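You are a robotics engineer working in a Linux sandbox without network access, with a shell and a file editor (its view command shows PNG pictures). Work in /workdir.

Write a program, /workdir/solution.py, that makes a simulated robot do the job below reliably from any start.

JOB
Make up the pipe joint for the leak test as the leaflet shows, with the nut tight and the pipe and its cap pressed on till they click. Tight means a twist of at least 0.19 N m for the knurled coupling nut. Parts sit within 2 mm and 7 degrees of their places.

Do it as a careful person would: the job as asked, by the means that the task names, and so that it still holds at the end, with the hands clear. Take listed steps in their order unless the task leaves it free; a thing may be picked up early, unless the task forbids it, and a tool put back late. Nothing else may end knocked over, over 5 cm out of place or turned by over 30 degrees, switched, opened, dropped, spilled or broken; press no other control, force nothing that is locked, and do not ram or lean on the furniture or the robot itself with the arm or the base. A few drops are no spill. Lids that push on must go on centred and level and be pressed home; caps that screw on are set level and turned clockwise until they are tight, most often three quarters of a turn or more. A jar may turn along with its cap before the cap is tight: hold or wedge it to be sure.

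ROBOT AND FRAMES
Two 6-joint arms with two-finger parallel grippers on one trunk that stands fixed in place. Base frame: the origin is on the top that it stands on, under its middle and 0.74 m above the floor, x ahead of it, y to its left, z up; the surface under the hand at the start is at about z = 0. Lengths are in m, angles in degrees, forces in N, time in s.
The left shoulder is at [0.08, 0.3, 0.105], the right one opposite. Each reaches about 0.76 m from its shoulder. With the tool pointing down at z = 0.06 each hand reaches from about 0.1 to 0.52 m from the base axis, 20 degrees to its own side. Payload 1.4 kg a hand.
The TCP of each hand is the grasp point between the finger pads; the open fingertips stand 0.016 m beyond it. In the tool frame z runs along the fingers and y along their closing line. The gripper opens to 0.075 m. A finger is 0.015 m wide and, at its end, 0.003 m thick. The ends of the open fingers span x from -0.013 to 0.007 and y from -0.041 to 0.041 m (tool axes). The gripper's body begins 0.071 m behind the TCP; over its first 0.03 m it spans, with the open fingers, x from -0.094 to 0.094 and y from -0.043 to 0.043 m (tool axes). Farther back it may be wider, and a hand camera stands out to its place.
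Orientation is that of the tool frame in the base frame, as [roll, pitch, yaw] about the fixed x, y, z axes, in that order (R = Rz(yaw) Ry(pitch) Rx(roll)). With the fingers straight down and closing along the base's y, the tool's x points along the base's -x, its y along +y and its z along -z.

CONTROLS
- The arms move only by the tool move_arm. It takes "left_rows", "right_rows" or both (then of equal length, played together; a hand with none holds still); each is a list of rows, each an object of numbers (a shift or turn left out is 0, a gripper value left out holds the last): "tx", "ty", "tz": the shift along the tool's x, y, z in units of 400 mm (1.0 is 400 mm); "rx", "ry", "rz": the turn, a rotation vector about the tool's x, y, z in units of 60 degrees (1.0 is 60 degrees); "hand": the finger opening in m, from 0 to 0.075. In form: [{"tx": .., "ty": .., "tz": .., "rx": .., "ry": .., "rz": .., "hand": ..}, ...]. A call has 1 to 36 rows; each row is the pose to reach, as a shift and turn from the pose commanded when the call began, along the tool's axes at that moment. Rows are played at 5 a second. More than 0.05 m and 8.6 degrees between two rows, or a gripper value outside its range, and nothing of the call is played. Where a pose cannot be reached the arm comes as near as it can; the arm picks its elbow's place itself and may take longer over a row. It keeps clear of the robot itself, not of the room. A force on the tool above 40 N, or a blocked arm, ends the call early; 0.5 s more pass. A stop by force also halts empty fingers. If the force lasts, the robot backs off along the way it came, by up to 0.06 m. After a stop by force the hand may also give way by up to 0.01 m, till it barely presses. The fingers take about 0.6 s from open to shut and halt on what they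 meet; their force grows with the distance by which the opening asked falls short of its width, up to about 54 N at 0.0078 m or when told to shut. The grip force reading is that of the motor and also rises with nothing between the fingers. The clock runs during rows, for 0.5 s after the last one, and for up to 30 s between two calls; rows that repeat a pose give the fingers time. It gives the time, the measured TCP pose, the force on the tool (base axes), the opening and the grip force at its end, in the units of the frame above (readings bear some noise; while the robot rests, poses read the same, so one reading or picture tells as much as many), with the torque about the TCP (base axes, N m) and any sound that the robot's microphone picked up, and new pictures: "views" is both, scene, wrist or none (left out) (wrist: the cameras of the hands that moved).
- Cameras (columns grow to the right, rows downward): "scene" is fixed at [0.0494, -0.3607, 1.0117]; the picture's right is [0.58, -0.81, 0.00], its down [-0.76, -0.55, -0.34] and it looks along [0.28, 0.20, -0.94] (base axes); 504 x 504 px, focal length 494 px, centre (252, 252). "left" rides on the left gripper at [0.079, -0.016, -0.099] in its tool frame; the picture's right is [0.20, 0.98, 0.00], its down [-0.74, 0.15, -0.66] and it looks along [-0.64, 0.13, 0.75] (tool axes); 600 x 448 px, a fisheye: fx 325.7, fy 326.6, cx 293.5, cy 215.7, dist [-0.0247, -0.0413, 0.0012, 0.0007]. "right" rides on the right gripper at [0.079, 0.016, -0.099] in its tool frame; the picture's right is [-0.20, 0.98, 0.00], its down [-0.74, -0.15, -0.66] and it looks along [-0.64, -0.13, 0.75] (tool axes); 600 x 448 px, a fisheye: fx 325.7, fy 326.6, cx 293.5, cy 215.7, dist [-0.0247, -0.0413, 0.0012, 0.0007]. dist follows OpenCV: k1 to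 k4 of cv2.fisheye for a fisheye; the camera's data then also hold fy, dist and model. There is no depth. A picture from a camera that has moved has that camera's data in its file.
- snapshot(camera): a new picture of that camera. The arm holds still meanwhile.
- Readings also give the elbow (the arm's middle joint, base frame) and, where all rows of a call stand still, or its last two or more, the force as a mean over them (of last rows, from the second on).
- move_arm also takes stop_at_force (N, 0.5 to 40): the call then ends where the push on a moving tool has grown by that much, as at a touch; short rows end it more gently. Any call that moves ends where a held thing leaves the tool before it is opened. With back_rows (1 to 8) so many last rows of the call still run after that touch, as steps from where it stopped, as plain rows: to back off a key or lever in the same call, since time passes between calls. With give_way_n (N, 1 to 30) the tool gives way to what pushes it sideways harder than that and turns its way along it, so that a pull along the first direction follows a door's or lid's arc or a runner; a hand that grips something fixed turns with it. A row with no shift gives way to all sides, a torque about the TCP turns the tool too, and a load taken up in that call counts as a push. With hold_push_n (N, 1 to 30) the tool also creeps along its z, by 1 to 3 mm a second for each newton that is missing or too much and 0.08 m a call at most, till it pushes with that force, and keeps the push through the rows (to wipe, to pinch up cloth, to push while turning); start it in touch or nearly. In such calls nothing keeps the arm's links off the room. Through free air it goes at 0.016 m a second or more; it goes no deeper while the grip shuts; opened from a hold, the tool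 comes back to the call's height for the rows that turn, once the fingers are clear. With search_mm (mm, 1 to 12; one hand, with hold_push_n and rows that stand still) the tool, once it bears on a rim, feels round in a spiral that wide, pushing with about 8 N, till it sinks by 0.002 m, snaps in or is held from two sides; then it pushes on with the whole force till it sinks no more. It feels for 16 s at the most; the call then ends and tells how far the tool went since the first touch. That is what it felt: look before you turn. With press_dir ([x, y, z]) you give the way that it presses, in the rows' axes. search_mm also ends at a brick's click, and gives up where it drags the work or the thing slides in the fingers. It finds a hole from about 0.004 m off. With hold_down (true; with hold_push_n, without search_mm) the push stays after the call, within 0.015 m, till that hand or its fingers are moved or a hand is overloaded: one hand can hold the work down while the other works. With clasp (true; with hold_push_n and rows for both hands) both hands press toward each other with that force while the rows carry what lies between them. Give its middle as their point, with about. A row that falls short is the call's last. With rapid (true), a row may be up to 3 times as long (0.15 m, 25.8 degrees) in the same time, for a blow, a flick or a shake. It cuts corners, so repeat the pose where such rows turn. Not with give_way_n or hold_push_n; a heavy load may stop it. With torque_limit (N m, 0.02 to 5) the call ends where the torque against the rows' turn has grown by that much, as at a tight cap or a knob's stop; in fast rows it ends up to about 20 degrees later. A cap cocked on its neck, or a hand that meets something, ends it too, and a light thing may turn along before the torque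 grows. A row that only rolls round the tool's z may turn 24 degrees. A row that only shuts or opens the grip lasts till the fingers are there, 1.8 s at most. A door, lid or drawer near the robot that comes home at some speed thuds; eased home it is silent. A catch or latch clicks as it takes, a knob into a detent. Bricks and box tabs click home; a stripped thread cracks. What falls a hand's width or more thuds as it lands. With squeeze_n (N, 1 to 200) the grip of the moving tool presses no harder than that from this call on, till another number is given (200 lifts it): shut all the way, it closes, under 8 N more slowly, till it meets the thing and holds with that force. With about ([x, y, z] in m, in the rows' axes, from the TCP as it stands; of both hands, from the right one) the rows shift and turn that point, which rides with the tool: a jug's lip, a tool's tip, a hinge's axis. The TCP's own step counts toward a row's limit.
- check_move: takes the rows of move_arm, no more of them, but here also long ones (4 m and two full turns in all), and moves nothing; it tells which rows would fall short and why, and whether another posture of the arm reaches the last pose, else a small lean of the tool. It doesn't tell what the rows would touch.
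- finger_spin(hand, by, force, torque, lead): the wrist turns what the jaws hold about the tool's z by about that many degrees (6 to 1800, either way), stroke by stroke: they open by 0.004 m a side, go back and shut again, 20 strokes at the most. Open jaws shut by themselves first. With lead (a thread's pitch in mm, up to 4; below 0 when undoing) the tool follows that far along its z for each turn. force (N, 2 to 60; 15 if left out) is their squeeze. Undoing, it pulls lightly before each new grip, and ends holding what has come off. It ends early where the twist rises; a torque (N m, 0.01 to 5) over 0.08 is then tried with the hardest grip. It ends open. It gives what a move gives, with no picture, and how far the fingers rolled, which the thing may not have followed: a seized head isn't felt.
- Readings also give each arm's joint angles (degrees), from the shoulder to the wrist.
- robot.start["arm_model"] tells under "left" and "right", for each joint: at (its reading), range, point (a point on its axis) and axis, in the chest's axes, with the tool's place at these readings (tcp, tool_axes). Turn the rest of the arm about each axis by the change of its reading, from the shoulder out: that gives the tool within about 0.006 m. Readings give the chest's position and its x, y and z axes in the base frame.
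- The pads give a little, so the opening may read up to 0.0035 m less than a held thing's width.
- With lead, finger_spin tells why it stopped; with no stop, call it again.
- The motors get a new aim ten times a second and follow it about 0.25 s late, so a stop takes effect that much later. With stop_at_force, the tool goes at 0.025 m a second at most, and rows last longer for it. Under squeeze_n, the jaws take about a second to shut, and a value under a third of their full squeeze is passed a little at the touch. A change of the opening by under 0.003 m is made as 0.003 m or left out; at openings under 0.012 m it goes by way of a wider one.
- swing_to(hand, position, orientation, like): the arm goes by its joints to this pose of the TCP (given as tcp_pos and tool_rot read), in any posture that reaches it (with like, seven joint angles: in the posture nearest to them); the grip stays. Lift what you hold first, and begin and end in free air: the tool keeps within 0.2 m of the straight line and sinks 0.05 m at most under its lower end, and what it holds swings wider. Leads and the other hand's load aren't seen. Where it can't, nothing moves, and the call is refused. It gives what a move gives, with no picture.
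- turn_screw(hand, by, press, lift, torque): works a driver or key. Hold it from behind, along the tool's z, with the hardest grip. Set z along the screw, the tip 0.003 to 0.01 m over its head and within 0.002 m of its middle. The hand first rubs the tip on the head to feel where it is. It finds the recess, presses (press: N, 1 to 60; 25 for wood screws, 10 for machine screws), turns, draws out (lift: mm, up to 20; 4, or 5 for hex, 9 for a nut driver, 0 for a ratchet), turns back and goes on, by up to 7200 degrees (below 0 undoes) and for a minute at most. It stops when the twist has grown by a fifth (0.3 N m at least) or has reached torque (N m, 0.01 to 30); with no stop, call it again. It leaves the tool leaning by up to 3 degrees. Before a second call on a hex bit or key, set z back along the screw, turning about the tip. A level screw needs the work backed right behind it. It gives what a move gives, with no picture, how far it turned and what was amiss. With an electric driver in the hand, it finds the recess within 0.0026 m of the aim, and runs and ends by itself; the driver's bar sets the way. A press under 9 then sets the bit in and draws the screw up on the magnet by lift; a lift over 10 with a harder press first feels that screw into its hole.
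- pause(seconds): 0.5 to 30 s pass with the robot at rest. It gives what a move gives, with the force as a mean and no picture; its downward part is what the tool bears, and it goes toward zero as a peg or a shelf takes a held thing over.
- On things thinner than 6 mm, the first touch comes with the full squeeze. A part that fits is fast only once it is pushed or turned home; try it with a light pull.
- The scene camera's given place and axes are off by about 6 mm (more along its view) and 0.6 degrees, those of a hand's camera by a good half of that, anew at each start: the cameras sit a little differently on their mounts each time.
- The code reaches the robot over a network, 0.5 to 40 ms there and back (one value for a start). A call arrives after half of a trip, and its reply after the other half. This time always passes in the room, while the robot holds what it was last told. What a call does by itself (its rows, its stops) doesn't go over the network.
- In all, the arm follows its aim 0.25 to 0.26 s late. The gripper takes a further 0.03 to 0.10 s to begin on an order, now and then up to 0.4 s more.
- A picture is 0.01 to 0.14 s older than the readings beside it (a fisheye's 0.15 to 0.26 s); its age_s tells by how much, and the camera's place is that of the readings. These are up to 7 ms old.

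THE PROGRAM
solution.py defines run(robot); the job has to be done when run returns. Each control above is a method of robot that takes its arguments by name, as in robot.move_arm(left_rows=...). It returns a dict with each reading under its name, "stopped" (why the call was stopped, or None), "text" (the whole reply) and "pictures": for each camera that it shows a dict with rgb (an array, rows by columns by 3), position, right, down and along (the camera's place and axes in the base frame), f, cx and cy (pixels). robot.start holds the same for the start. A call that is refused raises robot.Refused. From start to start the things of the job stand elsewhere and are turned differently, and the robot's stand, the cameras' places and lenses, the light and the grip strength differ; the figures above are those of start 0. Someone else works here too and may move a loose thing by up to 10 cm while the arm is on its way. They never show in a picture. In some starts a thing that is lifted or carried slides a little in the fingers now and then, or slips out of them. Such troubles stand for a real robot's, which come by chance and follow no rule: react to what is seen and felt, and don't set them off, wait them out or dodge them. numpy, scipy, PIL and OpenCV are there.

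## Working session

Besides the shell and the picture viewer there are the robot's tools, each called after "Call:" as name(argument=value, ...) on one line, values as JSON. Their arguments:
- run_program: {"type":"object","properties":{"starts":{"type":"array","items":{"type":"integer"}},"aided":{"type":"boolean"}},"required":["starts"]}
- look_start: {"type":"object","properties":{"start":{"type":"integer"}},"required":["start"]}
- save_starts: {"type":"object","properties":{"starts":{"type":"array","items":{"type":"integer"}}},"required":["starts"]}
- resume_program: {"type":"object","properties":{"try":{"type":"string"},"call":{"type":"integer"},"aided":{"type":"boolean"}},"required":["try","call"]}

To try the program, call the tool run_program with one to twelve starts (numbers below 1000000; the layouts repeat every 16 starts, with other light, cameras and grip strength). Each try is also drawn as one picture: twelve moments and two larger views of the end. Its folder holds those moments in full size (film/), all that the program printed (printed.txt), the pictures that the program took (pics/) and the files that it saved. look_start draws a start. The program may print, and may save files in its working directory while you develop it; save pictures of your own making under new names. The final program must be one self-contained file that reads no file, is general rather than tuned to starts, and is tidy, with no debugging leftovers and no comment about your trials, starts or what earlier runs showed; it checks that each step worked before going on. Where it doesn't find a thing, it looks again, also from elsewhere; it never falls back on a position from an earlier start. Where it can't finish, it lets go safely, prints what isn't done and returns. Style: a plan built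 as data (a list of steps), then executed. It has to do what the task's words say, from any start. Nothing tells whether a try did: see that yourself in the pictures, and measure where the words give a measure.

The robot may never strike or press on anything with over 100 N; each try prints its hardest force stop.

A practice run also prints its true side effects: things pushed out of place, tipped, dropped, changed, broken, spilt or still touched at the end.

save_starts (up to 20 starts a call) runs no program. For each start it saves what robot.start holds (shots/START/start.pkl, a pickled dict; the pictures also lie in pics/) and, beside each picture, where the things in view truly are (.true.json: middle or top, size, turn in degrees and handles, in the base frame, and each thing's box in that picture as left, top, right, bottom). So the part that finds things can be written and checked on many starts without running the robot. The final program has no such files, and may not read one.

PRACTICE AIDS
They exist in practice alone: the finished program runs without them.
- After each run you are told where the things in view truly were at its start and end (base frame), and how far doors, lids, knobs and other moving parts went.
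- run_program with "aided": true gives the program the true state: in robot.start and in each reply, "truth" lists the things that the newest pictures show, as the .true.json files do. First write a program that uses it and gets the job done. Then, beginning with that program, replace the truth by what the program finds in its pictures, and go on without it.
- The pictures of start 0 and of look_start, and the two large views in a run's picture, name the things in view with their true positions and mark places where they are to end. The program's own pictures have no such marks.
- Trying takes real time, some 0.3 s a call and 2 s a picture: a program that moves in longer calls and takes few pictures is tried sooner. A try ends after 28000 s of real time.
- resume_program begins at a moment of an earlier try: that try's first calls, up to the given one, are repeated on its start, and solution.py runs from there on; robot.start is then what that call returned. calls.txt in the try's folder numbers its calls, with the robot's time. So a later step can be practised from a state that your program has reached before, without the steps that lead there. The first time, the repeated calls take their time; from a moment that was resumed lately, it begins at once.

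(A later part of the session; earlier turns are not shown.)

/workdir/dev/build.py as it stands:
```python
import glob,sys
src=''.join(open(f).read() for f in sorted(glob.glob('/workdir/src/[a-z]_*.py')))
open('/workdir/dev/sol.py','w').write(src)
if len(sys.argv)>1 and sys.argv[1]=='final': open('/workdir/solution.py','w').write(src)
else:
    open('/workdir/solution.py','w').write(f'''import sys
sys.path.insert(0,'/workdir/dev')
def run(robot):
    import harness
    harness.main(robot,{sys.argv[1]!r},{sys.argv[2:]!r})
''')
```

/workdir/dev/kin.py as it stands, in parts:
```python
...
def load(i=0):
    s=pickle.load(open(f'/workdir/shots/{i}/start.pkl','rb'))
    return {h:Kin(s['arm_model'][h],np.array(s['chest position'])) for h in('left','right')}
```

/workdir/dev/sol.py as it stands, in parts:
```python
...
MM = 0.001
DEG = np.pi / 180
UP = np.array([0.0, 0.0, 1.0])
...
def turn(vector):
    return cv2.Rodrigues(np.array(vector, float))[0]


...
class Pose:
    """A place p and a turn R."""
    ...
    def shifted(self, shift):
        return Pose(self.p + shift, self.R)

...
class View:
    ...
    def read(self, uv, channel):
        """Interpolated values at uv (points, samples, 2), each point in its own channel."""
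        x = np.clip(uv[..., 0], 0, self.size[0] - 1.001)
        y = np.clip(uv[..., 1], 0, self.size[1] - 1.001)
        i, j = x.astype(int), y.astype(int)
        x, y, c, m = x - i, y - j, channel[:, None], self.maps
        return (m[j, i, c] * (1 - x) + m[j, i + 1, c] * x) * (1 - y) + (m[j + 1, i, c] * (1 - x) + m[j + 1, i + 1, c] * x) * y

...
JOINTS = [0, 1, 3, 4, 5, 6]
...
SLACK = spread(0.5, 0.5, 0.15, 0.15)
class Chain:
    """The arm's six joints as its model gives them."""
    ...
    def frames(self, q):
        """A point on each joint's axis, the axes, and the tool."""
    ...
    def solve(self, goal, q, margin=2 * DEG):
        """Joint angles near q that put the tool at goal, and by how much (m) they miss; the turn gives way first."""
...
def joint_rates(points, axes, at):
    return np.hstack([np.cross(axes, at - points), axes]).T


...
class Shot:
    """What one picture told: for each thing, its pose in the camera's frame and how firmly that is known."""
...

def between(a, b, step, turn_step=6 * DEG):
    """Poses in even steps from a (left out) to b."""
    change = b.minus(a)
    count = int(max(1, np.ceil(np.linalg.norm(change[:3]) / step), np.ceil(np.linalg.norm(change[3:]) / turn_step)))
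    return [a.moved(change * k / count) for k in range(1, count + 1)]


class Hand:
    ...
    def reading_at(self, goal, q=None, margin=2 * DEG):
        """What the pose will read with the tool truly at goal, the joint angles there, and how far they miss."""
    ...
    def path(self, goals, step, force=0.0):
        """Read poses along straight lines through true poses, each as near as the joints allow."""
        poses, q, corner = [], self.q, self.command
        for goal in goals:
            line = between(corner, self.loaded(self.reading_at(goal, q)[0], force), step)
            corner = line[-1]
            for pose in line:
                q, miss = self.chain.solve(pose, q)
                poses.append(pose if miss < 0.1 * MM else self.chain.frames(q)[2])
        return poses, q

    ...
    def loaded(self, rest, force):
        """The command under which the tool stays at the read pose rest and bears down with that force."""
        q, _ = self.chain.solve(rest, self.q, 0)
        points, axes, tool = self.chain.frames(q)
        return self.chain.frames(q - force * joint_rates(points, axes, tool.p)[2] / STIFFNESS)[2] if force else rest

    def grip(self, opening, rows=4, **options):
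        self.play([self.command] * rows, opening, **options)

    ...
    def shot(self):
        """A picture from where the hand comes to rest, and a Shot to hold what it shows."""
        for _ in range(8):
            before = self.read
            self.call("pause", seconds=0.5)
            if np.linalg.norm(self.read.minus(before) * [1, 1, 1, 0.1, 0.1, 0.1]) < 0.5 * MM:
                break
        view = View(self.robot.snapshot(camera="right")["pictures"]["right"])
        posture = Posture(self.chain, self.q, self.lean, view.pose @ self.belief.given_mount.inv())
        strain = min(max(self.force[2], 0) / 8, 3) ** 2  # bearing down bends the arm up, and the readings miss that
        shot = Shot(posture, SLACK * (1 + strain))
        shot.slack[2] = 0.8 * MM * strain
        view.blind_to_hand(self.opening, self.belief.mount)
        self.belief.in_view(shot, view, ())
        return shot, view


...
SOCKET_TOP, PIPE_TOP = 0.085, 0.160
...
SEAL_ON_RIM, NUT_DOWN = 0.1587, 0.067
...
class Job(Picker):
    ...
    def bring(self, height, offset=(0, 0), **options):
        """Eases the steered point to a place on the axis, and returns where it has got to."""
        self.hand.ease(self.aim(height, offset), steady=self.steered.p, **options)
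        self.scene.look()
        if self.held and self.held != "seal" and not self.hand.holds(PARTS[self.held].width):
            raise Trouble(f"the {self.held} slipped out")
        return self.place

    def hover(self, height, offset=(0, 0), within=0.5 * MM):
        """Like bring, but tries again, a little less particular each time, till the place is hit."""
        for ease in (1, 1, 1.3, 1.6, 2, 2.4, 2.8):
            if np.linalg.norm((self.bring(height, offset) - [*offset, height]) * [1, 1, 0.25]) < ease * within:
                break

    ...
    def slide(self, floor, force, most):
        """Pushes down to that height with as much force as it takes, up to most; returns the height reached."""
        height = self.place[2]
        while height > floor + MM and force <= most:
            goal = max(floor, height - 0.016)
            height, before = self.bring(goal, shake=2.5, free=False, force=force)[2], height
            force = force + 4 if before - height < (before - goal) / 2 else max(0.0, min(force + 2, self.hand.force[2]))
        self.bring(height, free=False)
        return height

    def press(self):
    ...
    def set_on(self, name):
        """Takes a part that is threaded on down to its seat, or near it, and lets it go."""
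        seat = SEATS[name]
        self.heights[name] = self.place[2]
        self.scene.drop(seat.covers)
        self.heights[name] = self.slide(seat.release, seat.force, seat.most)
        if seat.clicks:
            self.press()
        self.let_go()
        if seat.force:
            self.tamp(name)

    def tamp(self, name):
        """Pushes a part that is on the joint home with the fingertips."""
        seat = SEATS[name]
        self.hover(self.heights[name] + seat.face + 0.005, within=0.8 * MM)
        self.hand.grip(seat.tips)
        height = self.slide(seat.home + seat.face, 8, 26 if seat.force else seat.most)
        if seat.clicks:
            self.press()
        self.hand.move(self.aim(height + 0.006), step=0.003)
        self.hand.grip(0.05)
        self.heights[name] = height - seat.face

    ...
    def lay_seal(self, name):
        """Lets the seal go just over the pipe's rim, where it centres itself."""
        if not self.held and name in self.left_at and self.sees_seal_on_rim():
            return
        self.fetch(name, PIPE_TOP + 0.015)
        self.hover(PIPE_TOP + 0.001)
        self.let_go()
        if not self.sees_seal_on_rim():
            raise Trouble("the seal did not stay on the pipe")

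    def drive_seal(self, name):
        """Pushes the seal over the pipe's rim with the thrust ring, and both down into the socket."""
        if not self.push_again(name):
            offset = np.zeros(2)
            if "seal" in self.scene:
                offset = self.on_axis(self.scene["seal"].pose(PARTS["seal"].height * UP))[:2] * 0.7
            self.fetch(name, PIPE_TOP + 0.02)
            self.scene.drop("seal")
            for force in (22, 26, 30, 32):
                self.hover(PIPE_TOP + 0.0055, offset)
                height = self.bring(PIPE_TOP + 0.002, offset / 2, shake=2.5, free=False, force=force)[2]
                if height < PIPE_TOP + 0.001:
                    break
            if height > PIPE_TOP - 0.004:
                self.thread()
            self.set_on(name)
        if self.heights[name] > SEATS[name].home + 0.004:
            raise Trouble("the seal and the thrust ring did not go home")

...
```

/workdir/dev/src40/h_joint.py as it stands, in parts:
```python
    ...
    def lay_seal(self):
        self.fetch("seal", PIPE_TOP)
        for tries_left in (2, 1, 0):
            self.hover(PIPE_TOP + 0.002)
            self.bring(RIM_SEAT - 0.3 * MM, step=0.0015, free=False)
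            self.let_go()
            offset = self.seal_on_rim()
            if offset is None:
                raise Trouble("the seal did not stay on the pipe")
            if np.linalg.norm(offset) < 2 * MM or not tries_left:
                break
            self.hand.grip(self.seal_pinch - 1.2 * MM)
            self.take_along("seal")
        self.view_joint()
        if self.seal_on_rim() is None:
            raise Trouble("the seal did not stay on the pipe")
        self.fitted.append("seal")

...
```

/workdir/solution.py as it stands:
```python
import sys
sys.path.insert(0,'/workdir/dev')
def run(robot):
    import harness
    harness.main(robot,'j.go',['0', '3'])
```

```bash
cd /workdir/dev; cat > st.py <<'EOF'
"""joint stiffness from logs"""
import glob,pickle,sys
from harness import *
from scipy.spatial.transform import Rotation as Ro
rows=[]
for d in sorted(glob.glob('/workdir/runs/050_*')):
    st,log=pickle.load(open(d+'/log.pkl','rb'))
    ch=Chain(st['arm_model']['right'],np.array(st['chest position']));ch.range[2,0]=0
    P=lambda r:Pose(r["right_tcp_pos"], Ro.from_euler("xyz", r["right_tool_rot"], degrees=True).as_matrix())
    cmd=P(st);out=[]
    for n,name,kw,r in log:
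        if name=='move_arm':
            w=kw['right_rows'][-1]
            cmd=cmd@Pose(np.array([w['tx'],w['ty'],w['tz']])*.4,turn(np.array([w['rx'],w['ry'],w['rz']])*60*DEG))
            if r.get('stopped'): cmd=P(r)
        if name=='pause':
            q=np.radians(r['right_joint angles'])[JOINTS]
            qr=ch.solve(P(r),q,0)[0];qc,miss=ch.solve(cmd,q,0)
            p,a,t=ch.frames(qr);J=joint_rates(p,a,t.p);W=np.r_[r['right_ft_force'],r['right_ft_torque']]
            out.append(np.r_[qr-qc,J.T@W,W,miss,J[2]])
    X=np.array(out);L=X[:,14]>6
    K=[np.sum(X[L,6+i]**2)/np.sum(X[L,i]*X[L,6+i]) for i in range(6)]
    print(d[-2:],L.sum(),'K',np.array(K),'resid deg',np.std(X[L,:6]-X[L,6:12]/K,0)/DEG,'free dq',X[~L,:6].mean(0)/DEG)
    rows.append(X[L])
X=np.vstack(rows)
for x in X[::7]: print('dq',x[:6]/DEG,'tau',x[6:12],'W',x[12:18],'%.1f'%(x[18]*1e3))
EOF
python st.py
```

```text
41 18 K [-185.22   74.81   75.93   11.41   58.38  175.1 ] resid deg [0.07 0.18 0.31 0.84 0.1  0.08] free dq [ 0.04 -0.    0.05  0.02  0.09  0.02]
48 16 K [ 313.43   76.22   77.68   10.63 -140.05   34.79] resid deg [0.09 0.16 0.2  0.98 0.12 0.14] free dq [-0.09 -0.08  0.09  0.   -0.07 -0.02]
49 11 K [640.98  76.03  78.49   8.86  25.43  24.79] resid deg [0.13 0.21 0.31 1.08 0.41 0.14] free dq [ 0.08 -0.03  0.09 -0.03  0.03  0.06]
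50 11 K [-1795.16    75.07    71.1      9.59    46.75    23.84] resid deg [0.07 0.21 0.24 0.79 0.12 0.16] free dq [-0.03  0.01 -0.02  0.05  0.   -0.  ]
51 11 K [-299.99   74.99   78.05   13.6    83.62  -94.71] resid deg [0.06 0.14 0.19 0.73 0.07 0.09] free dq [ 0.05 -0.09  0.17 -0.08  0.03 -0.  ]
52 9 K [-107.06   74.62   75.37   11.67   27.86   35.48] resid deg [0.06 0.1  0.21 0.85 0.16 0.11] free dq [ 0.   -0.04  0.04  0.05 -0.05  0.06]
53 13 K [-5680.11    73.82    79.29    11.11    94.89   111.12] resid deg [0.1  0.2  0.23 0.74 0.15 0.06] free dq [ 0.04 -0.1   0.18 -0.09  0.05  0.05]
54 11 K [-177.99   74.44   68.08   13.68   53.56 -496.34] resid deg [0.08 0.17 0.26 1.09 0.2  0.08] free dq [ 0.03 -0.02  0.05  0.02  0.01  0.07]
55 15 K [-4374.7     73.16    76.64    13.21    40.79  -622.88] resid deg [0.07 0.15 0.25 0.58 0.17 0.09] free dq [-0.03 -0.09  0.08 -0.01  0.01  0.  ]
56 13 K [109.46  76.62  80.68  10.27 843.36  19.31] resid deg [0.1  0.13 0.25 1.12 0.11 0.11] free dq [ 0.01 -0.1   0.18 -0.07 -0.02 -0.05]
57 17 K [-1107.53    74.81    75.82    10.48    53.07    52.7 ] resid deg [0.06 0.24 0.2  0.82 0.22 0.09] free dq [ 0.03  0.02  0.01  0.01  0.04 -0.04]
58 8 K [-227.14   72.01   77.18   11.49   79.27  525.92] resid deg [0.06 0.24 0.22 1.09 0.1  0.07] free dq [-0.01 -0.09  0.02 -0.01  0.03 -0.02]
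dq [ 0.11 -3.94 -3.76 -6.85 -0.08 -0.06] tau [ 0.03 -4.87 -5.29 -1.32 -0.05  0.  ] W [ 1.7   0.7  16.4   0.1  -0.06  0.  ] 0.0
dq [ 0.24 -2.51 -2.2  -0.24  0.13  0.23] tau [-0.2  -2.8  -2.14  0.25  0.1  -0.01] W [-1.7  -1.2   9.4   0.    0.11 -0.01] 0.0
dq [-0.01 -2.63 -2.26 -0.51  0.03  0.03] tau [ 0.07 -3.47 -3.22 -0.21 -0.05  0.09] W [-0.5   0.3  11.9  -0.01  0.16 -0.07] 0.0
dq [-0.14 -3.85 -3.5  -3.06 -0.06 -0.04] tau [-0.17 -4.94 -4.62 -0.47  0.13 -0.06] W [-2.5  -1.4  16.2  -0.07  0.06  0.01] 0.0
dq [-0.07 -3.17 -2.89  0.27 -0.17 -0.06] tau [-0.21 -4.26 -3.75 -0.1   0.1  -0.05] W [ 0.2  -0.7  14.5  -0.01  0.05  0.02] 0.0
dq [ 0.01 -4.86 -4.56 -6.61 -1.32  0.39] tau [-0.23 -6.59 -6.74 -1.25 -0.13  0.09] W [ 0.5  -0.4  22.2   0.1  -0.21 -0.06] 0.0
dq [-0.01 -2.3  -2.38 -1.77 -0.41  0.16] tau [ 0.63 -3.23 -3.15 -0.35 -0.36  0.13] W [-0.5   2.   11.1  -0.11  0.09 -0.03] 0.0
dq [ 0.1  -1.95 -2.23 -3.38  0.04 -0.01] tau [ 0.09 -2.89 -3.29 -0.86 -0.06 -0.02] W [ 1.1   0.6   9.6  -0.01 -0.04  0.02] 0.0
dq [ 0.01 -3.01 -3.44 -2.65  0.09 -0.07] tau [ 0.05 -3.65 -4.97 -0.71  0.03  0.  ] W [ 1.    0.8  17.6   0.02 -0.11 -0.01] 0.0
dq [-0.04 -2.33 -2.71 -0.84  0.   -0.21] tau [ 0.11 -2.77 -3.64 -0.17 -0.05  0.03] W [-0.5   0.4  13.8  -0.05  0.09 -0.02] 0.0
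dq [ 0.14 -1.79 -1.53 -2.37 -0.07  0.19] tau [-0.13 -2.22 -2.01 -0.23  0.01 -0.06] W [-0.8  -0.9   7.1   0.05 -0.07  0.06] 0.0
dq [ 0.23 -2.6  -2.34 -2.17 -0.27  0.16] tau [-0.27 -3.14 -2.98 -0.31  0.11 -0.05] W [-0.1  -1.   10.6  -0.01  0.03  0.02] 0.0
dq [ 0.13 -3.87 -2.9  -0.35  0.1  -0.01] tau [-0.03 -4.43 -3.72  0.06  0.06 -0.07] W [-1.3  -0.7  15.1  -0.09  0.06  0.05] 0.0
dq [-0.08 -1.82 -2.05 -0.88 -0.47  0.08] tau [-0.02 -2.43 -2.46 -0.11  0.   -0.01] W [-0.8  -0.4   9.3   0.04 -0.06  0.01] 0.0
dq [-0.11 -2.46 -2.7   0.4   0.17 -0.06] tau [-0.05 -3.54 -3.71 -0.23  0.08 -0.01] W [ 0.7   0.1  13.8  -0.02 -0.04 -0.01] 0.0
dq [ 0.03 -2.59 -2.78 -0.93 -0.23 -0.06] tau [-0.25 -3.49 -3.68 -0.2   0.16 -0.09] W [ 0.2  -1.1  13.8  -0.04 -0.02  0.05] 0.0
dq [ 0.03 -4.07 -3.99 -2.09 -0.46 -0.03] tau [ 0.07 -5.47 -5.94 -0.44 -0.07  0.01] W [-0.1   0.2  21.9  -0.07  0.03  0.01] 0.0
dq [-0.01 -1.9  -1.65 -2.19 -0.19  0.06] tau [-0.01 -2.56 -3.27 -0.68 -0.03  0.02] W [ 1.2   0.5  10.2   0.01  0.02 -0.02] 0.0
dq [ 0.31 -3.75 -3.85 -2.17 -0.12  0.09] tau [ 0.13 -5.1  -5.2  -0.24  0.09 -0.02] W [-0.8   0.2  19.8  -0.17 -0.09  0.  ] 0.0
dq [-0.02 -3.89 -3.88 -3.6   0.16 -0.17] tau [-0.16 -5.26 -5.06 -0.69  0.11 -0.07] W [-1.   -1.   17.3   0.03  0.01  0.04] 0.0
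dq [ 0.09 -4.07 -4.13 -2.45  0.53 -0.08] tau [ 0.24 -5.71 -5.6  -0.7  -0.09  0.01] W [ 0.7   1.   19.4  -0.02  0.17  0.01] 0.0
dq [ 0.17 -1.83 -2.41 -3.48  0.11  0.16] tau [-0.14 -2.64 -3.46 -1.11  0.07 -0.02] W [ 1.8   0.2   9.3  -0.02  0.07 -0.01] 0.0
```

```bash
cd /workdir; cat > dev/rep.py <<'EOF'
class Edit:
    def __init__(s,name): s.p='/workdir/src/'+name+'.py';s.s=open(s.p).read()
    def __call__(s,a,b):
        assert s.s.count(a)==1,(s.s.count(a),a)
        s.s=s.s.replace(a,b);open(s.p,'w').write(s.s);return s
    def span(s,a,b,new):
        i=s.s.index(a);j=s.s.index(b,i);s.s=s.s[:i]+new+s.s[j:];open(s.p,'w').write(s.s);return s
EOF
cd dev; python - <<'EOF'
from rep import Edit
e=Edit('e_hand')
e.span("        strain = min(","        view.blind_to_hand",'''        shot = Shot(posture, SLACK * (1 + bend(self.force[2]) / MM))
        shot.slack[2] = bend(self.force[2])
''')
e('''def between(''','''def bend(force):
    """How far the tool is bent up beyond what the readings tell, when it bears down with that force."""
    return 0.8 * MM * np.clip(force / 8, 0, 3) ** 2


def between(''')
e('''            line = between(corner, self.loaded(self.reading_at(goal, q)[0], force), step)
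''','''            rest = self.reading_at(goal, q)[0].shifted((bend(self.force[2]) - bend(force)) * UP)
            line = between(corner, self.loaded(rest, force), step)
''')
e=Edit('h_joint')
e('''        """Lets the seal go just over the pipe's rim, where it centres itself."""
''','')
e('''        self.hover(PIPE_TOP + 0.001)
''','''        self.hover(PIPE_TOP + 0.002)
        self.bring(SEAL_ON_RIM - 0.3 * MM, step=0.0015, free=False)
''')
e("for force in (22, 26, 30, 32):","for force in (20, 24, 27, 30):")
e("self.bring(PIPE_TOP + 0.002, offset / 2,","self.bring(PIPE_TOP + 0.001, offset / 2,")
e('''        self.hand.grip(seat.tips)
''','''        self.hand.grip(seat.tips)
        self.bring(self.heights[name] + seat.face - 0.002, step=0.002, free=False)
''')
e('''        self.heights[name] = self.slide(seat.release, seat.force, seat.most)
''','''        self.heights[name] = self.slide(seat.release, seat.force, seat.most)
''')
e('''        self.bring(height, free=False)
        return height
''','''        return self.bring(height, free=False)[2]
''')
EOF
python build.py j.go 0 3; cp sol.py sol51.py
```

```text
(no output)
```

```bash
cd /workdir; ls; ls dev src; wc -l src/*; cat dev/build.py
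```

```text
dev
pics
runs
shots
solution.py
src
start0
dev:
__pycache__
base.py
build.py
bundle.py
cam.py
errm.py
ev.py
fit_003_start3.pkl
fit_004_start1.pkl
fit_004_start10.pkl
fit_004_start7.pkl
fitb1.0_003_start3.pkl
fitb1.0_004_start1.pkl
fitb1.0_004_start10.pkl
fitb1.0_004_start7.pkl
fitb1.1_003_start3.pkl
fitb1.1_004_start1.pkl
fitb1.1_004_start10.pkl
fitb1.1_004_start7.pkl
fitb2.2_003_start3.pkl
fitb2.2_004_start1.pkl
fitb2.2_004_start10.pkl
fitb2.2_004_start7.pkl
harness.py
hy.py
j.py
kin.py
l2.py
lag_040_start1.pkl
lag_040_start10.pkl
lag_040_start11.pkl
lag_040_start12.pkl
lag_040_start13.pkl
lag_040_start14.pkl
lag_040_start15.pkl
lag_040_start18.pkl
lag_040_start6.pkl
lag_040_start7.pkl
lag_040_start8.pkl
lag_040_start9.pkl
lagfit.py
ld.py
ld2.py
lg.sh
lib.py
o1.txt
o2.txt
off.py
osc.py
ov.py
p1.py
p2.py
p3.py
r1.py
r2.py
r3.py
raw.py
reach.py
reach2.py
rep.py
rr.py
sheet.py
sl.py
sol.py
sol40.py
sol46.py
sol50.py
sol51.py
src40
st.py
t1.py
t2.py
t3.py
t4.py
t5.py
tr.py
x1.py
x2.py
x3.py
x4.py
x5.py
x6.py
x7.py
x8.py

src:
a_head.py
b_shapes.py
c_vision.py
d_belief.py
e_hand.py
f_scene.py
g_job.py
h_joint.py
  104 src/a_head.py
  231 src/b_shapes.py
  269 src/c_vision.py
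  207 src/d_belief.py
  162 src/e_hand.py
  137 src/f_scene.py
  279 src/g_job.py
  362 src/h_joint.py
 1751 total
import glob,sys
src=''.join(open(f).read() for f in sorted(glob.glob('/workdir/src/[a-z]_*.py')))
open('/workdir/dev/sol.py','w').write(src)
if len(sys.argv)>1 and sys.argv[1]=='final': open('/workdir/solution.py','w').write(src)
else:
    open('/workdir/solution.py','w').write(f'''import sys
sys.path.insert(0,'/workdir/dev')
def run(robot):
    import harness
    harness.main(robot,{sys.argv[1]!r},{sys.argv[2:]!r})
''')
```

```bash
cd /workdir; cat src/g_job.py src/h_joint.py | head -c 29000
```

```text
# ---------------------------------------------------------------- finding the parts and picking them up

class Part:
    """How a part is held: its width, and the height on it that comes to lie depth beyond the TCP; all in mm."""

    def __init__(self, board, width, height, depth):
        self.board = board
        self.width, self.height, self.depth = width * MM, height * MM, depth * MM


PARTS = {
    "pipe": Part("coupling board", 25, 100, 4),
    "nut": Part("coupling board", 54, 24, 9),
    "cap": Part("coupling board", 38.8, 22, 5),
    "seal": Part("ring board", 34, 3, 4.5),
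    "grip ring": Part("ring board", 34.4, 2, 5),
    "liner": Part("ring board", 24.4, 26, 11),
    "thrust ring": Part("ring board", 33.7, 6, 14),
}
# Where the hand goes to look: heading, distance from the arm's base, height and tilt.
LOOKOUTS = {
    "stand": [(17, 0.22, 0.2, 12), (-5, 0.22, 0.2, 12), (40, 0.24, 0.2, 12), (15, 0.3, 0.2, 20)],
    "ring board": [(51, 0.31, 0.2, 15), (58, 0.35, 0.18, 18), (43, 0.36, 0.19, 18), (68, 0.3, 0.2, 15),
                   (33, 0.3, 0.2, 15), (50, 0.44, 0.18, 28), (50, 0.22, 0.2, 12)],
    "coupling board": [(-28, 0.23, 0.2, 12), (-36, 0.26, 0.2, 15), (-18, 0.27, 0.2, 15), (-50, 0.25, 0.2, 15),
                       (-5, 0.24, 0.2, 12), (-28, 0.36, 0.2, 22)],
}
SOCKET_TOP, PIPE_TOP = 0.085, 0.160
BOARD_TOP, PLATE_TOP = SHAPES["board"].height, SHAPES["stand"].plate.height
SEAL_PINCH = 0.0328
# Points on a finger and on the gripper's body, in the tool frame.
TIP = 0.018
FINGER = np.array([(x, y, z) for z, back, y in ((18, -13, 3), (8, -20, 5), (-2, -26, 7), (-12, -33, 9), (-40, -48, 25))
                   for x in np.linspace(back, 7, 4) for y in (0, y)]) * MM
BODY = np.array([(x, y, -71) for x in np.linspace(-94, 94, 11) for y in (-43, -15, 15, 43)]) * MM


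def gap(points, posts):
    """The least distance between points and upright posts."""
    across = np.linalg.norm(points[:, None, :2] - posts[:, :2], axis=-1) - posts[:, 2]
    return np.maximum(across, points[:, 2:] - posts[:, 3]).min(initial=1.0)


class Picker:
    """Finds parts, picks them up and carries them."""

    def __init__(self, robot):
        self.hand = Hand(robot)
        self.scene = Scene(self.hand)
        self.done = []  # the steps done, each named after its thing
        self.held = self.pinch = self.source = None
        self.left_at = {}  # where the hand was when a part left it

    # ---- getting about

    def raised(self, poses):
        """The poses, each lifted till the hand and what it holds are clear of all that stands near it."""
        posts = self.scene.posts()
        hang = max(TIP, self.hand.tool.p[2] - self.scene.pose_of(self.held).p[2]) if self.held else TIP
        lowest = 0.02 if "stand" in self.scene else PIPE_TOP if "pipe" in self.done else SOCKET_TOP
        for pose in poses:
            near = np.maximum(np.linalg.norm(pose.p[:2] - posts[:, :2], axis=1) - posts[:, 2] - 0.1, 0)
            floor = (posts[:, 3] - 1.2 * near).max(initial=lowest) + hang + 0.014
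            yield pose.shifted(max(0, floor - pose.p[2]) * UP)

    def travel(self, goal):
        """Goes to a pose, over whatever stands in the way."""
        start = self.hand.tool
        self.hand.move(*self.raised([start] + between(start, goal, 0.03)), goal)

    def lookout(self, heading, distance, height, tilt):
        base = self.hand.chain.points[0] * [1, 1, 0]
        return Pose(base + turn(heading * DEG * UP) @ [distance, 0, height], facing(heading, tilt))

    def beside(self, place, back, height, tilt, swing=0):
        heading = self.hand.heading_of(place) + swing
        return Pose(place * [1, 1, 0] + turn(heading * DEG * UP) @ [-back, 0, height], facing(heading, tilt))

    def look_from(self, goal):
        self.travel(*self.raised([goal]))
        self.scene.look()

    # ---- finding

    def search(self, name, views):
        """Seeks a part from one view after another, and takes a closer look at what it finds."""
        scene = self.scene
        for view in views:
            self.look_from(view)
            if scene.find(name):
                self.look_from(self.beside(scene[name].pose.p, 0.03, 0.17, 15))
                if scene.sees(name) or scene.find(name):
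                    return True
        return False

    def survey(self, name):
        """Finds a part's board afresh, with all that is still on it; says whether the part is among that."""
        scene, board = self.scene, PARTS[name].board
        names = [board] + [n for n, part in PARTS.items() if part.board == board and n not in self.done]
        for n in names:
            scene.drop(n)
        for count, lookout in enumerate(LOOKOUTS[board]):
            self.look_from(self.lookout(*lookout))
            for n in names:
                if n not in scene or (scene[n].support > 5 and scene[n].match < 0.4):
                    scene.find(n)
            if name in scene and count >= (1 if all(n in scene for n in names) else 2):
                break
        return name in scene

    def locate(self, name):
        """Looks for a part where it left the hand, then on its board, then everywhere else."""
        near = [self.beside(self.left_at[name], back, 0.2, 12, swing)
                for back, swing in ((0.05, 0), (0.05, 35), (0.05, -35), (-0.03, 0))] if name in self.left_at else []
        elsewhere = [self.lookout(*lookout) for place, lookouts in LOOKOUTS.items() if place != PARTS[name].board
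                     for lookout in lookouts[:4]]
        if not (self.search(name, near) or self.survey(name) or self.search(name, elsewhere)):
            raise Trouble(f"the {name} was not found")

    # ---- picking up

    def gripping(self, name, foot, swing, tilt):
        """The tool's pose for holding a part that stands at foot, with the fingertips clear of what it stands on."""
        part = PARTS[name]
        R = facing(self.hand.heading_of(foot) + swing, tilt)
        pose = Pose(foot + part.height * UP - part.depth * R[:, 2], R)
        on_stand = np.linalg.norm((foot - self.scene["stand"].pose.p)[:2]) < 0.08 and foot[2] > PLATE_TOP - 0.005
        floor = PLATE_TOP if on_stand else BOARD_TOP if foot[2] > BOARD_TOP / 2 else 0
        return pose.shifted(max(0, floor + (1.6 if name == "seal" else 2.4) * MM - pose(FINGER)[:, 2].min()) * UP)

    def grasp_pose(self, name, swing, tilt):
        return self.gripping(name, self.scene[name].pose.p, swing, tilt)

    def room(self, name):
        return min(WIDE, PARTS[name].width + 0.014)

    def choose_grip(self, name, tried):
        """The swing and tilt that keep the hand clear of other things and reach both the part and the joint."""
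        hand, posts = self.hand, self.scene.posts(but=name)
        points = np.vstack([BODY] + [(FINGER + [0, opening / 2, 0]) * [1, side, 1]
                                     for opening in (self.room(name), PARTS[name].width) for side in (-1, 1)])
        mouth = self.scene["stand"].pose((SOCKET_TOP if name == "pipe" else PIPE_TOP) * UP)
        options = []
        for tilt in range(15, 46, 5):
            above = hand.reading_at(self.gripping(name, mouth + 0.012 * UP, 0, tilt), margin=4 * DEG)[2]
            for swing in range(-75, 76, 15):
                tight = max(0, 0.007 - gap(self.grasp_pose(name, swing, tilt)(points), posts))
                cost = tilt / 10 + abs(swing) / 25 + tight / MM + above / MM + 3 * sum(abs(swing - s) < 20 for s in tried)
                options.append((cost, swing, tilt))
        best = (np.inf,)
        for cost, swing, tilt in sorted(options):
            if cost < best[0]:
                miss = hand.reading_at(self.grasp_pose(name, swing, tilt).shifted(0.03 * UP), margin=4 * DEG)[2]
                best = min(best, (cost + 3 * miss / MM, swing, tilt))
        return best[1:]

    def straddle(self, name, swing, tilt):
        """Brings the open fingers down around a part; says whether it is between them."""
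        hand, scene = self.hand, self.scene
        top = scene[name].shape.height - PARTS[name].height + 0.02
        self.travel(self.grasp_pose(name, swing, tilt).shifted((top + 0.02) * UP))
        scene.look()
        if not scene.sees(name):
            return False
        hand.ease(self.grasp_pose(name, swing, tilt).shifted(top * UP), step=0.008, opening=self.room(name))
        scene.look()
        for within in (0.8, 0.8, 1.2, 1.8, 2.5):
            if not scene.sees(name):
                return False
            hand.ease(self.grasp_pose(name, swing, tilt), step=0.004)
            scene.look()
            miss = self.grasp_pose(name, swing, tilt).minus(hand.tool)
            if np.abs(miss[:3] * [1, 1, 0.7]).max() < within * MM:
                return scene.sees(name)
        return False

    def take_along(self, name):
        """From now on the part is thought to lie midway between the fingers."""
        local = self.hand.tool.inv() @ self.scene[name].pose
        axis = unit(local.axis * [1, 0, 1])
        self.held = name
        self.pinch = Pose(local(PARTS[name].height * UP) * [1, 0, 1], np.c_[np.cross([0, 1, 0], axis), [0, 1, 0], axis])
        foot = Pose(self.pinch.p - axis * PARTS[name].height, aligning(local.axis, axis) @ local.R)
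        self.scene.put(name, self.in_hand(foot))

    def in_hand(self, local, tool=Pose()):
        """The held part as it lay at local, give or take a slide along its axis and a pivot between the pads."""
        height = PARTS[self.held].height * UP
        local = local.shifted(-self.pinch.inv()(local(height))[0] * self.pinch.R[:, 0])
        doubt = np.r_[np.array([0.12, 0.3, 1.5]) * MM, np.array([0.5, 1.5, 0.5]) * DEG]
        return Thing(self.held, tool @ local, doubt, True, tool @ Pose(local(height), self.pinch.R))

    def look_at_held(self):
        """Looks anew at how the part lies in the fingers; says whether it is still there."""
        scene, name = self.scene, self.held
        thing = scene.put(name, self.in_hand(scene[name].pose))
        scene.look(held=True)
        if thing.match < 0.55:
            tool, others = self.hand.belief.tool_of(scene.shot), scene.stand_ins(but=name)
            trials = [self.in_hand((hinge(thing.pose(PARTS[name].height * UP), [0, pivot * DEG, 0]) @ thing.pose)
                                   .shifted(slide * MM * self.pinch.axis), tool)
                      for slide in range(-9, 7, 3) for pivot in range(-24, 25, 8)]
            for trial in trials:
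                scene.view.refine(trial, (4, 3, 2), others)
            best = max(trials, key=lambda trial: trial.match * trial.support)
            if best.match > thing.match + 0.1 and best.support > thing.support:
                thing = scene.put(name, self.in_hand(tool.inv() @ best.pose))
                scene.refit((3, 2, 2), held=True)
        return thing.match > 0.4 if name == "seal" else self.hand.holds(PARTS[name].width)

    def pinch_seal(self):
        """Pinches the soft seal just so far that it does not clamp a peg inside it."""
        hand = self.hand
        hand.grip(0.031)
        pegged = hand.squeeze > 5
        pinch = hand.opening + 0.4 * MM if pegged else SEAL_PINCH
        for _ in range(8):
            hand.grip(0.0375, rows=2)
            hand.grip(pinch, rows=3)
            if 0.45 < hand.squeeze < 1.9 or not pegged:
                break
            pinch += 0.2 * MM * np.sign(hand.squeeze - 1)

    def lift_seal(self):
        """Draws the seal up; lowers it again if it has slid towards the fingertips."""
        hand = self.hand
        self.pinch_seal()
        self.take_along("seal")
        low = hand.command
        hand.play(between(low, low.shifted(0.022 * UP), 0.002) + [low.shifted(0.022 * UP)])
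        if not hand.stopped and self.look_at_held() and self.scene["seal"].pose(PARTS["seal"].height * UP)[2] < 0.01:
            return True
        hand.play(between(hand.command, low, 0.004))
        return False

    def lift(self, name):
        """Shuts the fingers on a part and lifts it clear; says whether it came along."""
        hand = self.hand
        self.source = hand.tool
        if name == "seal":
            return self.lift_seal()
        hand.grip(0)
        if not hand.holds(PARTS[name].width):
            return False
        self.take_along(name)
        hand.ease(hand.tool.shifted(0.026 * UP), step=0.003, shake=2)
        return self.look_at_held()

    def pick(self, name):
        hand, scene, tried = self.hand, self.scene, []
        for _ in range(6):
            if name not in scene:
                self.locate(name)
            swing, tilt = self.choose_grip(name, tried)
            if self.straddle(name, swing, tilt):
                scene.loosen([n for n in scene.things if n not in self.done + [name]], spread(2, 0.5, 0.2, 1))
                if self.lift(name):
                    return
            tried.append(swing)
            self.held = None
            scene.drop(name)
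            hand.grip(self.room(name))
            hand.move(hand.tool.shifted(0.03 * UP), step=0.01)
            hand.grip(WIDE)
        raise Trouble(f"the {name} could not be picked up")

    def let_go(self):
        name, self.held = self.held, None
        self.left_at[name] = self.hand.tool.p
        self.hand.grip(min(WIDE, PARTS[name].width + 0.012))
        self.scene.drop(name)

    def put_back(self):
        """Sets the held part down where it came from."""
        self.travel(self.source.shifted(0.026 * UP))
        self.hand.ease(self.source.shifted(MM * UP), free=False)
        self.let_go()


# ---------------------------------------------------------------- making up the joint

class Seat:
    """How a part goes on. Heights are those of its foot over the table (mm), forces are in N.

    It enters at mouth, leaves the fingers at release and ends at home. A tight fit needs force from the start;
    no push is harder than most. The fingertips, opened by tips, can push on its face (mm over its foot).
    """

    def __init__(self, mouth, release, home, face, tips, force=0, most=26, clicks=False, covers=None):
        self.mouth, self.release, self.home, self.face, self.tips = np.array([mouth, release, home, face, tips]) * MM
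        self.force, self.most, self.clicks, self.covers = force, most, clicks, covers


SEATS = {
    "pipe": Seat(85, 42, 40, face=120, tips=21, most=4, clicks=True),
    "thrust ring": Seat(159, 87, 75, face=12, tips=27.5, force=10, most=18),
    "grip ring": Seat(160, 92, 87, face=13, tips=27.5, most=12),
    "nut": Seat(160, 76, 76, face=42, tips=29, most=8, covers="grip ring"),
    "liner": Seat(160, 144, 136.5, face=27, tips=17, force=10),
    "cap": Seat(162, 140, 138, face=34, tips=20, most=4, clicks=True, covers="liner"),
}
SEAL_ON_RIM, NUT_DOWN = 0.1587, 0.067
# The twist on the nut as the motors read it (N m); that includes the joints' friction.
TIGHT = 0.45
# Where a part is tried against its mouth: outward from the arm's base, and to the left.
PECKS = np.array([(0, 0), (0, 0), (0.9, 0), (-0.9, 0), (0, 0.8), (0, -0.8), (1.8, 0), (-1.8, 0), (0.9, 0.8),
                  (-0.9, -0.8), (0.9, -0.8), (-0.9, 0.8)]) * MM


class Job(Picker):
    def __init__(self, robot):
        super().__init__(robot)
        self.heights = {}  # how high the parts that are on the joint stand

    # ---- steering along the joint's axis

    @property
    def axis(self):
        """The foot of the joint's axis: that of the pipe, once it is in."""
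        if "pipe" in self.done:
            return self.scene["pipe"].pose @ Pose(-SEATS["pipe"].home * UP)
        return self.scene["stand"].pose

    @property
    def steered(self):
        """In the tool frame: the foot of the held part, or else the point between the fingertips."""
        return self.scene[self.held].pose if self.held else Pose([0.004, 0, TIP], facing(0, 15).T)

    def aim(self, height, offset=(0, 0)):
        """The tool's pose that puts the steered point at that height, square to the axis."""
        local, base = self.steered, self.axis
        heading = self.hand.heading_of(base.p)
        R = facing(heading, np.degrees(np.arctan2(-local.axis[0], -local.axis[2])))
        R = aligning(R @ local.axis, base.axis) @ R
        return Pose(base(height * UP) + turn(heading * DEG * UP) @ [*offset, 0] - R @ local.p, R)

    def upright(self, height, tilt=0):
        """The tool's pose with the TCP at that height on the axis."""
        return Pose(self.axis(height * UP), facing(self.hand.heading_of(self.axis.p), tilt))

    def on_axis(self, point):
        """Where a point is against the axis: outward from the arm's base, to the left, and up."""
        base = self.axis
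        height = (point - base.p) @ base.axis
        return turn(-self.hand.heading_of(base.p) * DEG * UP) @ (point - base(height * UP)) + height * UP

    @property
    def place(self):
        return self.on_axis(self.hand.tool(self.steered.p))

    def bring(self, height, offset=(0, 0), **options):
        """Eases the steered point to a place on the axis, and returns where it has got to."""
        self.hand.ease(self.aim(height, offset), steady=self.steered.p, **options)
        self.scene.look()
        if self.held and self.held != "seal" and not self.hand.holds(PARTS[self.held].width):
            raise Trouble(f"the {self.held} slipped out")
        return self.place

    def hover(self, height, offset=(0, 0), within=0.5 * MM):
        """Like bring, but tries again, a little less particular each time, till the place is hit."""
        for ease in (1, 1, 1.3, 1.6, 2, 2.4, 2.8):
            if np.linalg.norm((self.bring(height, offset) - [*offset, height]) * [1, 1, 0.25]) < ease * within:
                break

    # ---- setting on

    def check_held(self):
        if not self.look_at_held():
            raise Trouble(f"the {self.held} slipped out")

    def fetch(self, name, height):
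        """Picks a part up and carries it to that height over the joint."""
        if self.held not in (None, name):
            self.put_back()
        if not self.held:
            self.pick(name)
        self.hand.sounds = ""
        self.travel(self.aim(height))
        self.check_held()
        if self.scene["pipe" if "pipe" in self.done else "stand"].match < 0.2:
            self.done.remove("stand")
            raise Trouble("the stand is not where it was")

    def thread(self):
        """Feels the held part into its mouth."""
        seat = SEATS[self.held]
        for count, offset in enumerate(PECKS):
            if count % 3 == 1:
                self.hand.move(self.aim(seat.mouth + 0.012), step=0.005)
                self.check_held()
            self.hover(seat.mouth + 0.003, offset)
            place = self.bring(seat.mouth - 0.006, offset, step=0.0015, free=False)
            if place[2] > seat.mouth - 0.003 and seat.force:
                place = self.bring(seat.mouth - 0.006, offset, step=0.0015, free=False, force=14)
            if place[2] < seat.mouth - 0.003:
                return
        raise Trouble(f"the {self.held} would not go on")

    def slide(self, floor, force, most):
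        """Pushes down to that height with as much force as it takes, up to most; returns the height reached."""
        height = self.place[2]
        while height > floor + MM and force <= most:
            goal = max(floor, height - 0.016)
            height, before = self.bring(goal, shake=2.5, free=False, force=force)[2], height
            force = force + 4 if before - height < (before - goal) / 2 else max(0.0, min(force + 2, self.hand.force[2]))
        return self.bring(height, free=False)[2]

    def press(self):
        """Presses the held part down ever harder, till it clicks."""
        hand, rest = self.hand, self.hand.read
        for force in (3, 6, 10, 15, 20, 25, 30, 34):
            pressing = hand.loaded(rest, force)
            hand.play(between(hand.command, pressing, 0.003, 1 * DEG) + [pressing])
            rest = Pose(np.r_[rest.p[:2], hand.read.p[2]], rest.R)
            if hand.clicked:
                break
        hand.play(between(hand.command, rest, 0.005, 2 * DEG))

    def set_on(self, name):
        """Takes a part that is threaded on down to its seat, or near it, and lets it go."""
        seat = SEATS[name]
        self.heights[name] = self.place[2]
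        self.scene.drop(seat.covers)
        self.heights[name] = self.slide(seat.release, seat.force, seat.most)
        if seat.clicks:
            self.press()
        self.let_go()
        if seat.force:
            self.tamp(name)

    def tamp(self, name):
        """Pushes a part that is on the joint home with the fingertips."""
        seat = SEATS[name]
        self.hover(self.heights[name] + seat.face + 0.005, within=0.8 * MM)
        self.hand.grip(seat.tips)
        self.bring(self.heights[name] + seat.face - 0.002, step=0.002, free=False)
        height = self.slide(seat.home + seat.face, 8, 26 if seat.force else seat.most)
        if seat.clicks:
            self.press()
        self.hand.move(self.aim(height + 0.006), step=0.003)
        self.hand.grip(0.05)
        self.heights[name] = height - seat.face

    # ---- checking

    def view_joint(self, height):
        self.look_from(self.beside(self.scene["stand"].pose.p, 0.03, height, 15))

    def measure(self, name, low, high):
        """Looks for a part on the axis between two heights; returns how high it stands, or None."""
        scene, base = self.scene, self.scene["stand"].pose
        scene.drop(name)
        self.heights.pop(name, None)
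        self.view_joint(max(0.2, high + SHAPES[name].height + 0.025))
        others = scene.stand_ins()
        fits = [Thing(name, base @ Pose(height * UP), spread(0.3, 3, 0.5)) for height in np.arange(low, high, 0.003)]
        for fit in fits:
            scene.view.refine(fit, (4, 3, 2), others)
        best = max(fits, key=lambda fit: fit.match * fit.support)
        if best.match > 0.45:
            thing = scene.put(name, Thing(name, base @ Pose(base.inv()(best.pose.p) * UP), spread(0.3, 1.5, 0.4)))
            scene.refit((3, 2, 2))
            self.heights[name] = base.inv()(thing.pose.p)[2]
        return self.heights.get(name)

    def confirm(self, name, home):
        height = self.measure(name, home, home + 0.016)
        if height is None or abs(height - home) > 2.5 * MM:
            raise Trouble(f"the {name} is not in its place")

    def push_again(self, name):
        """If an earlier try left the part on the joint, pushes it home and says so."""
        seat = SEATS[name]
        if not self.held and name in self.left_at and name not in self.heights:
            self.measure(name, seat.home, seat.mouth)
        if name not in self.heights:
            return False
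        self.travel(self.aim(self.heights[name] + seat.face + 0.015))
        self.tamp(name)
        return True

    def sees_seal_on_rim(self):
        self.view_joint(0.2)
        seal = self.scene.put("seal", Thing("seal", self.axis @ Pose(SEAL_ON_RIM * UP), spread(2, 0.6, 5)))
        self.scene.refit((8, 5, 3, 2, 2))
        if seal.match < 0.45 or angle_between(seal.pose.axis, UP) > 12:
            self.scene.drop("seal")
        return "seal" in self.scene

    # ---- the steps

    def find_stand(self, name):
        hand, scene = self.hand, self.scene
        if not self.held:
            scene.look()
            hand.move(hand.tool.shifted(0.06 * UP), opening=WIDE)
        for n in [name, *self.done]:
            scene.drop(n)
        for lookout in LOOKOUTS[name]:
            self.look_from(self.lookout(*lookout))
            if scene.find(name):
                if "pipe" in self.done:
                    scene.put("pipe", Thing("pipe", scene[name].pose @ Pose(SEATS["pipe"].home * UP), spread(3, 0.5, 0.4)))
                for view in ((0.03, 0.16, 10), (0.02, 0.15, 28), (0.02, 0.15, 15, 35)):
                    self.look_from(self.beside(scene[name].pose.p, *view))
                if scene.sees(name):
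                    return
        raise Trouble("the stand was not found")

    def fit(self, name):
        seat = SEATS[name]
        if not self.push_again(name):
            self.fetch(name, seat.mouth + 0.015)
            self.thread()
            self.set_on(name)
        if seat.clicks and not self.hand.clicked:
            raise Trouble(f"the {name} did not click")
        self.confirm(name, seat.home)

    def lay_seal(self, name):
        if not self.held and name in self.left_at and self.sees_seal_on_rim():
            return
        self.fetch(name, PIPE_TOP + 0.015)
        self.hover(PIPE_TOP + 0.002)
        self.bring(SEAL_ON_RIM - 0.3 * MM, step=0.0015, free=False)
        self.let_go()
        if not self.sees_seal_on_rim():
            raise Trouble("the seal did not stay on the pipe")

    def drive_seal(self, name):
        """Pushes the seal over the pipe's rim with the thrust ring, and both down into the socket."""
        if not self.push_again(name):
            offset = np.zeros(2)
            if "seal" in self.scene:
                offset = self.on_axis(self.scene["seal"].pose(PARTS["seal"].height * UP))[:2] * 0.7
            self.fetch(name, PIPE_TOP + 0.02)
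            self.scene.drop("seal")
            for force in (20, 24, 27, 30):
                self.hover(PIPE_TOP + 0.0055, offset)
                height = self.bring(PIPE_TOP + 0.001, offset / 2, shake=2.5, free=False, force=force)[2]
                if height < PIPE_TOP + 0.001:
                    break
            if height > PIPE_TOP - 0.004:
                self.thread()
            self.set_on(name)
        if self.heights[name] > SEATS[name].home + 0.004:
            raise Trouble("the seal and the thrust ring did not go home")

    def roll(self, middle, angle, push=0.0):
        """Rolls the tool to an angle from its middle pose, bearing down a little; returns the angle read."""
        hand = self.hand
        start = rotvec((middle.inv() @ hand.command).R)[2] / DEG
        angles = np.linspace(start, angle, int(abs(angle - start) / 8) + 2)[1:]
        hand.play([middle @ Pose(push * UP, turn(a * DEG * UP)) for a in np.r_[angles, angle]])
        return rotvec((middle.inv() @ hand.read).R)[2] / DEG

    def tighten(self, _):
        """Turns the nut clockwise, stroke by stroke, till the twist has risen."""
        hand = self.hand
        hand.move(self.upright(0.185, 12), self.upright(0.13, 5), self.upright(0.107), step=0.015, opening=WIDE)
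        self.scene.look()
        hand.ease(self.upright(0.107))
        middle, stiff, tight = hand.command, 0, False
        for _ in range(12):
            hand.grip(0.066, rows=2)
            aim = angle = self.roll(middle, -80)
            hand.grip(0, rows=3)
            while aim < 75 and not tight:
                aim += 4 if hand.torque[2] > 0.14 or stiff else 20
                angle = self.roll(middle, aim, 0.004)
                stiff += hand.torque[2] > 0.3
                tight = hand.torque[2] >= TIGHT or stiff >= 7
            if tight:
                break
        self.roll(middle, angle)
        hand.grip(WIDE)
        self.roll(middle, 0)
        hand.move(self.upright(0.13, 5), self.upright(0.185, 12), step=0.015)
        if not tight:
            raise Trouble("the nut did not come tight")
        self.confirm("nut", NUT_DOWN)

    def retire(self, _=None):
        """Takes the hand away, empty."""
        if self.held:
            self.put_back()
        self.travel(*self.raised([self.lookout(-22, 0.24, 0.23, 15)]))

    def recover(self):
        """After a trouble: leaves a part that is on the joint there, and gives up one that has gone."""
        if self.held and (self.held in self.heights or not self.look_at_held()):
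            self.let_go()
        if not self.held:
            self.hand.grip(WIDE)


# ---------------------------------------------------------------- the plan

Step = namedtuple("Step", "name action text")
PLAN = [
    Step("stand", Job.find_stand, "find the stand"),
    Step("pipe", Job.fit, "press the pipe into the socket till it clicks"),
    Step("seal", Job.lay_seal, "lay the seal on the pipe"),
    Step("thrust ring", Job.drive_seal, "push the seal home with the thrust ring"),
    Step("grip ring", Job.fit, "put the grip ring on"),
    Step("nut", Job.fit, "set the nut on"),
    Step("tight nut", Job.tighten, "screw the nut tight"),
    Step("liner", Job.fit, "push the liner into the pipe"),
    Step("cap", Job.fit, "press the cap on till it clicks"),
    Step("hand", Job.retire, "take the hand away"),
]
TRIES = 4


def execute(job, plan):
    """Does the first step that is not done, again and again; returns the steps that are left."""
    failures = Counter()
    while True:
        left = [step for step in plan if step.name not in job.done]
        if not left or failures[left[0].name] == TRIES:
            return left
        step = left[0]
        try:
            step.action(job, step.name)
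            job.done.append(step.name)
```

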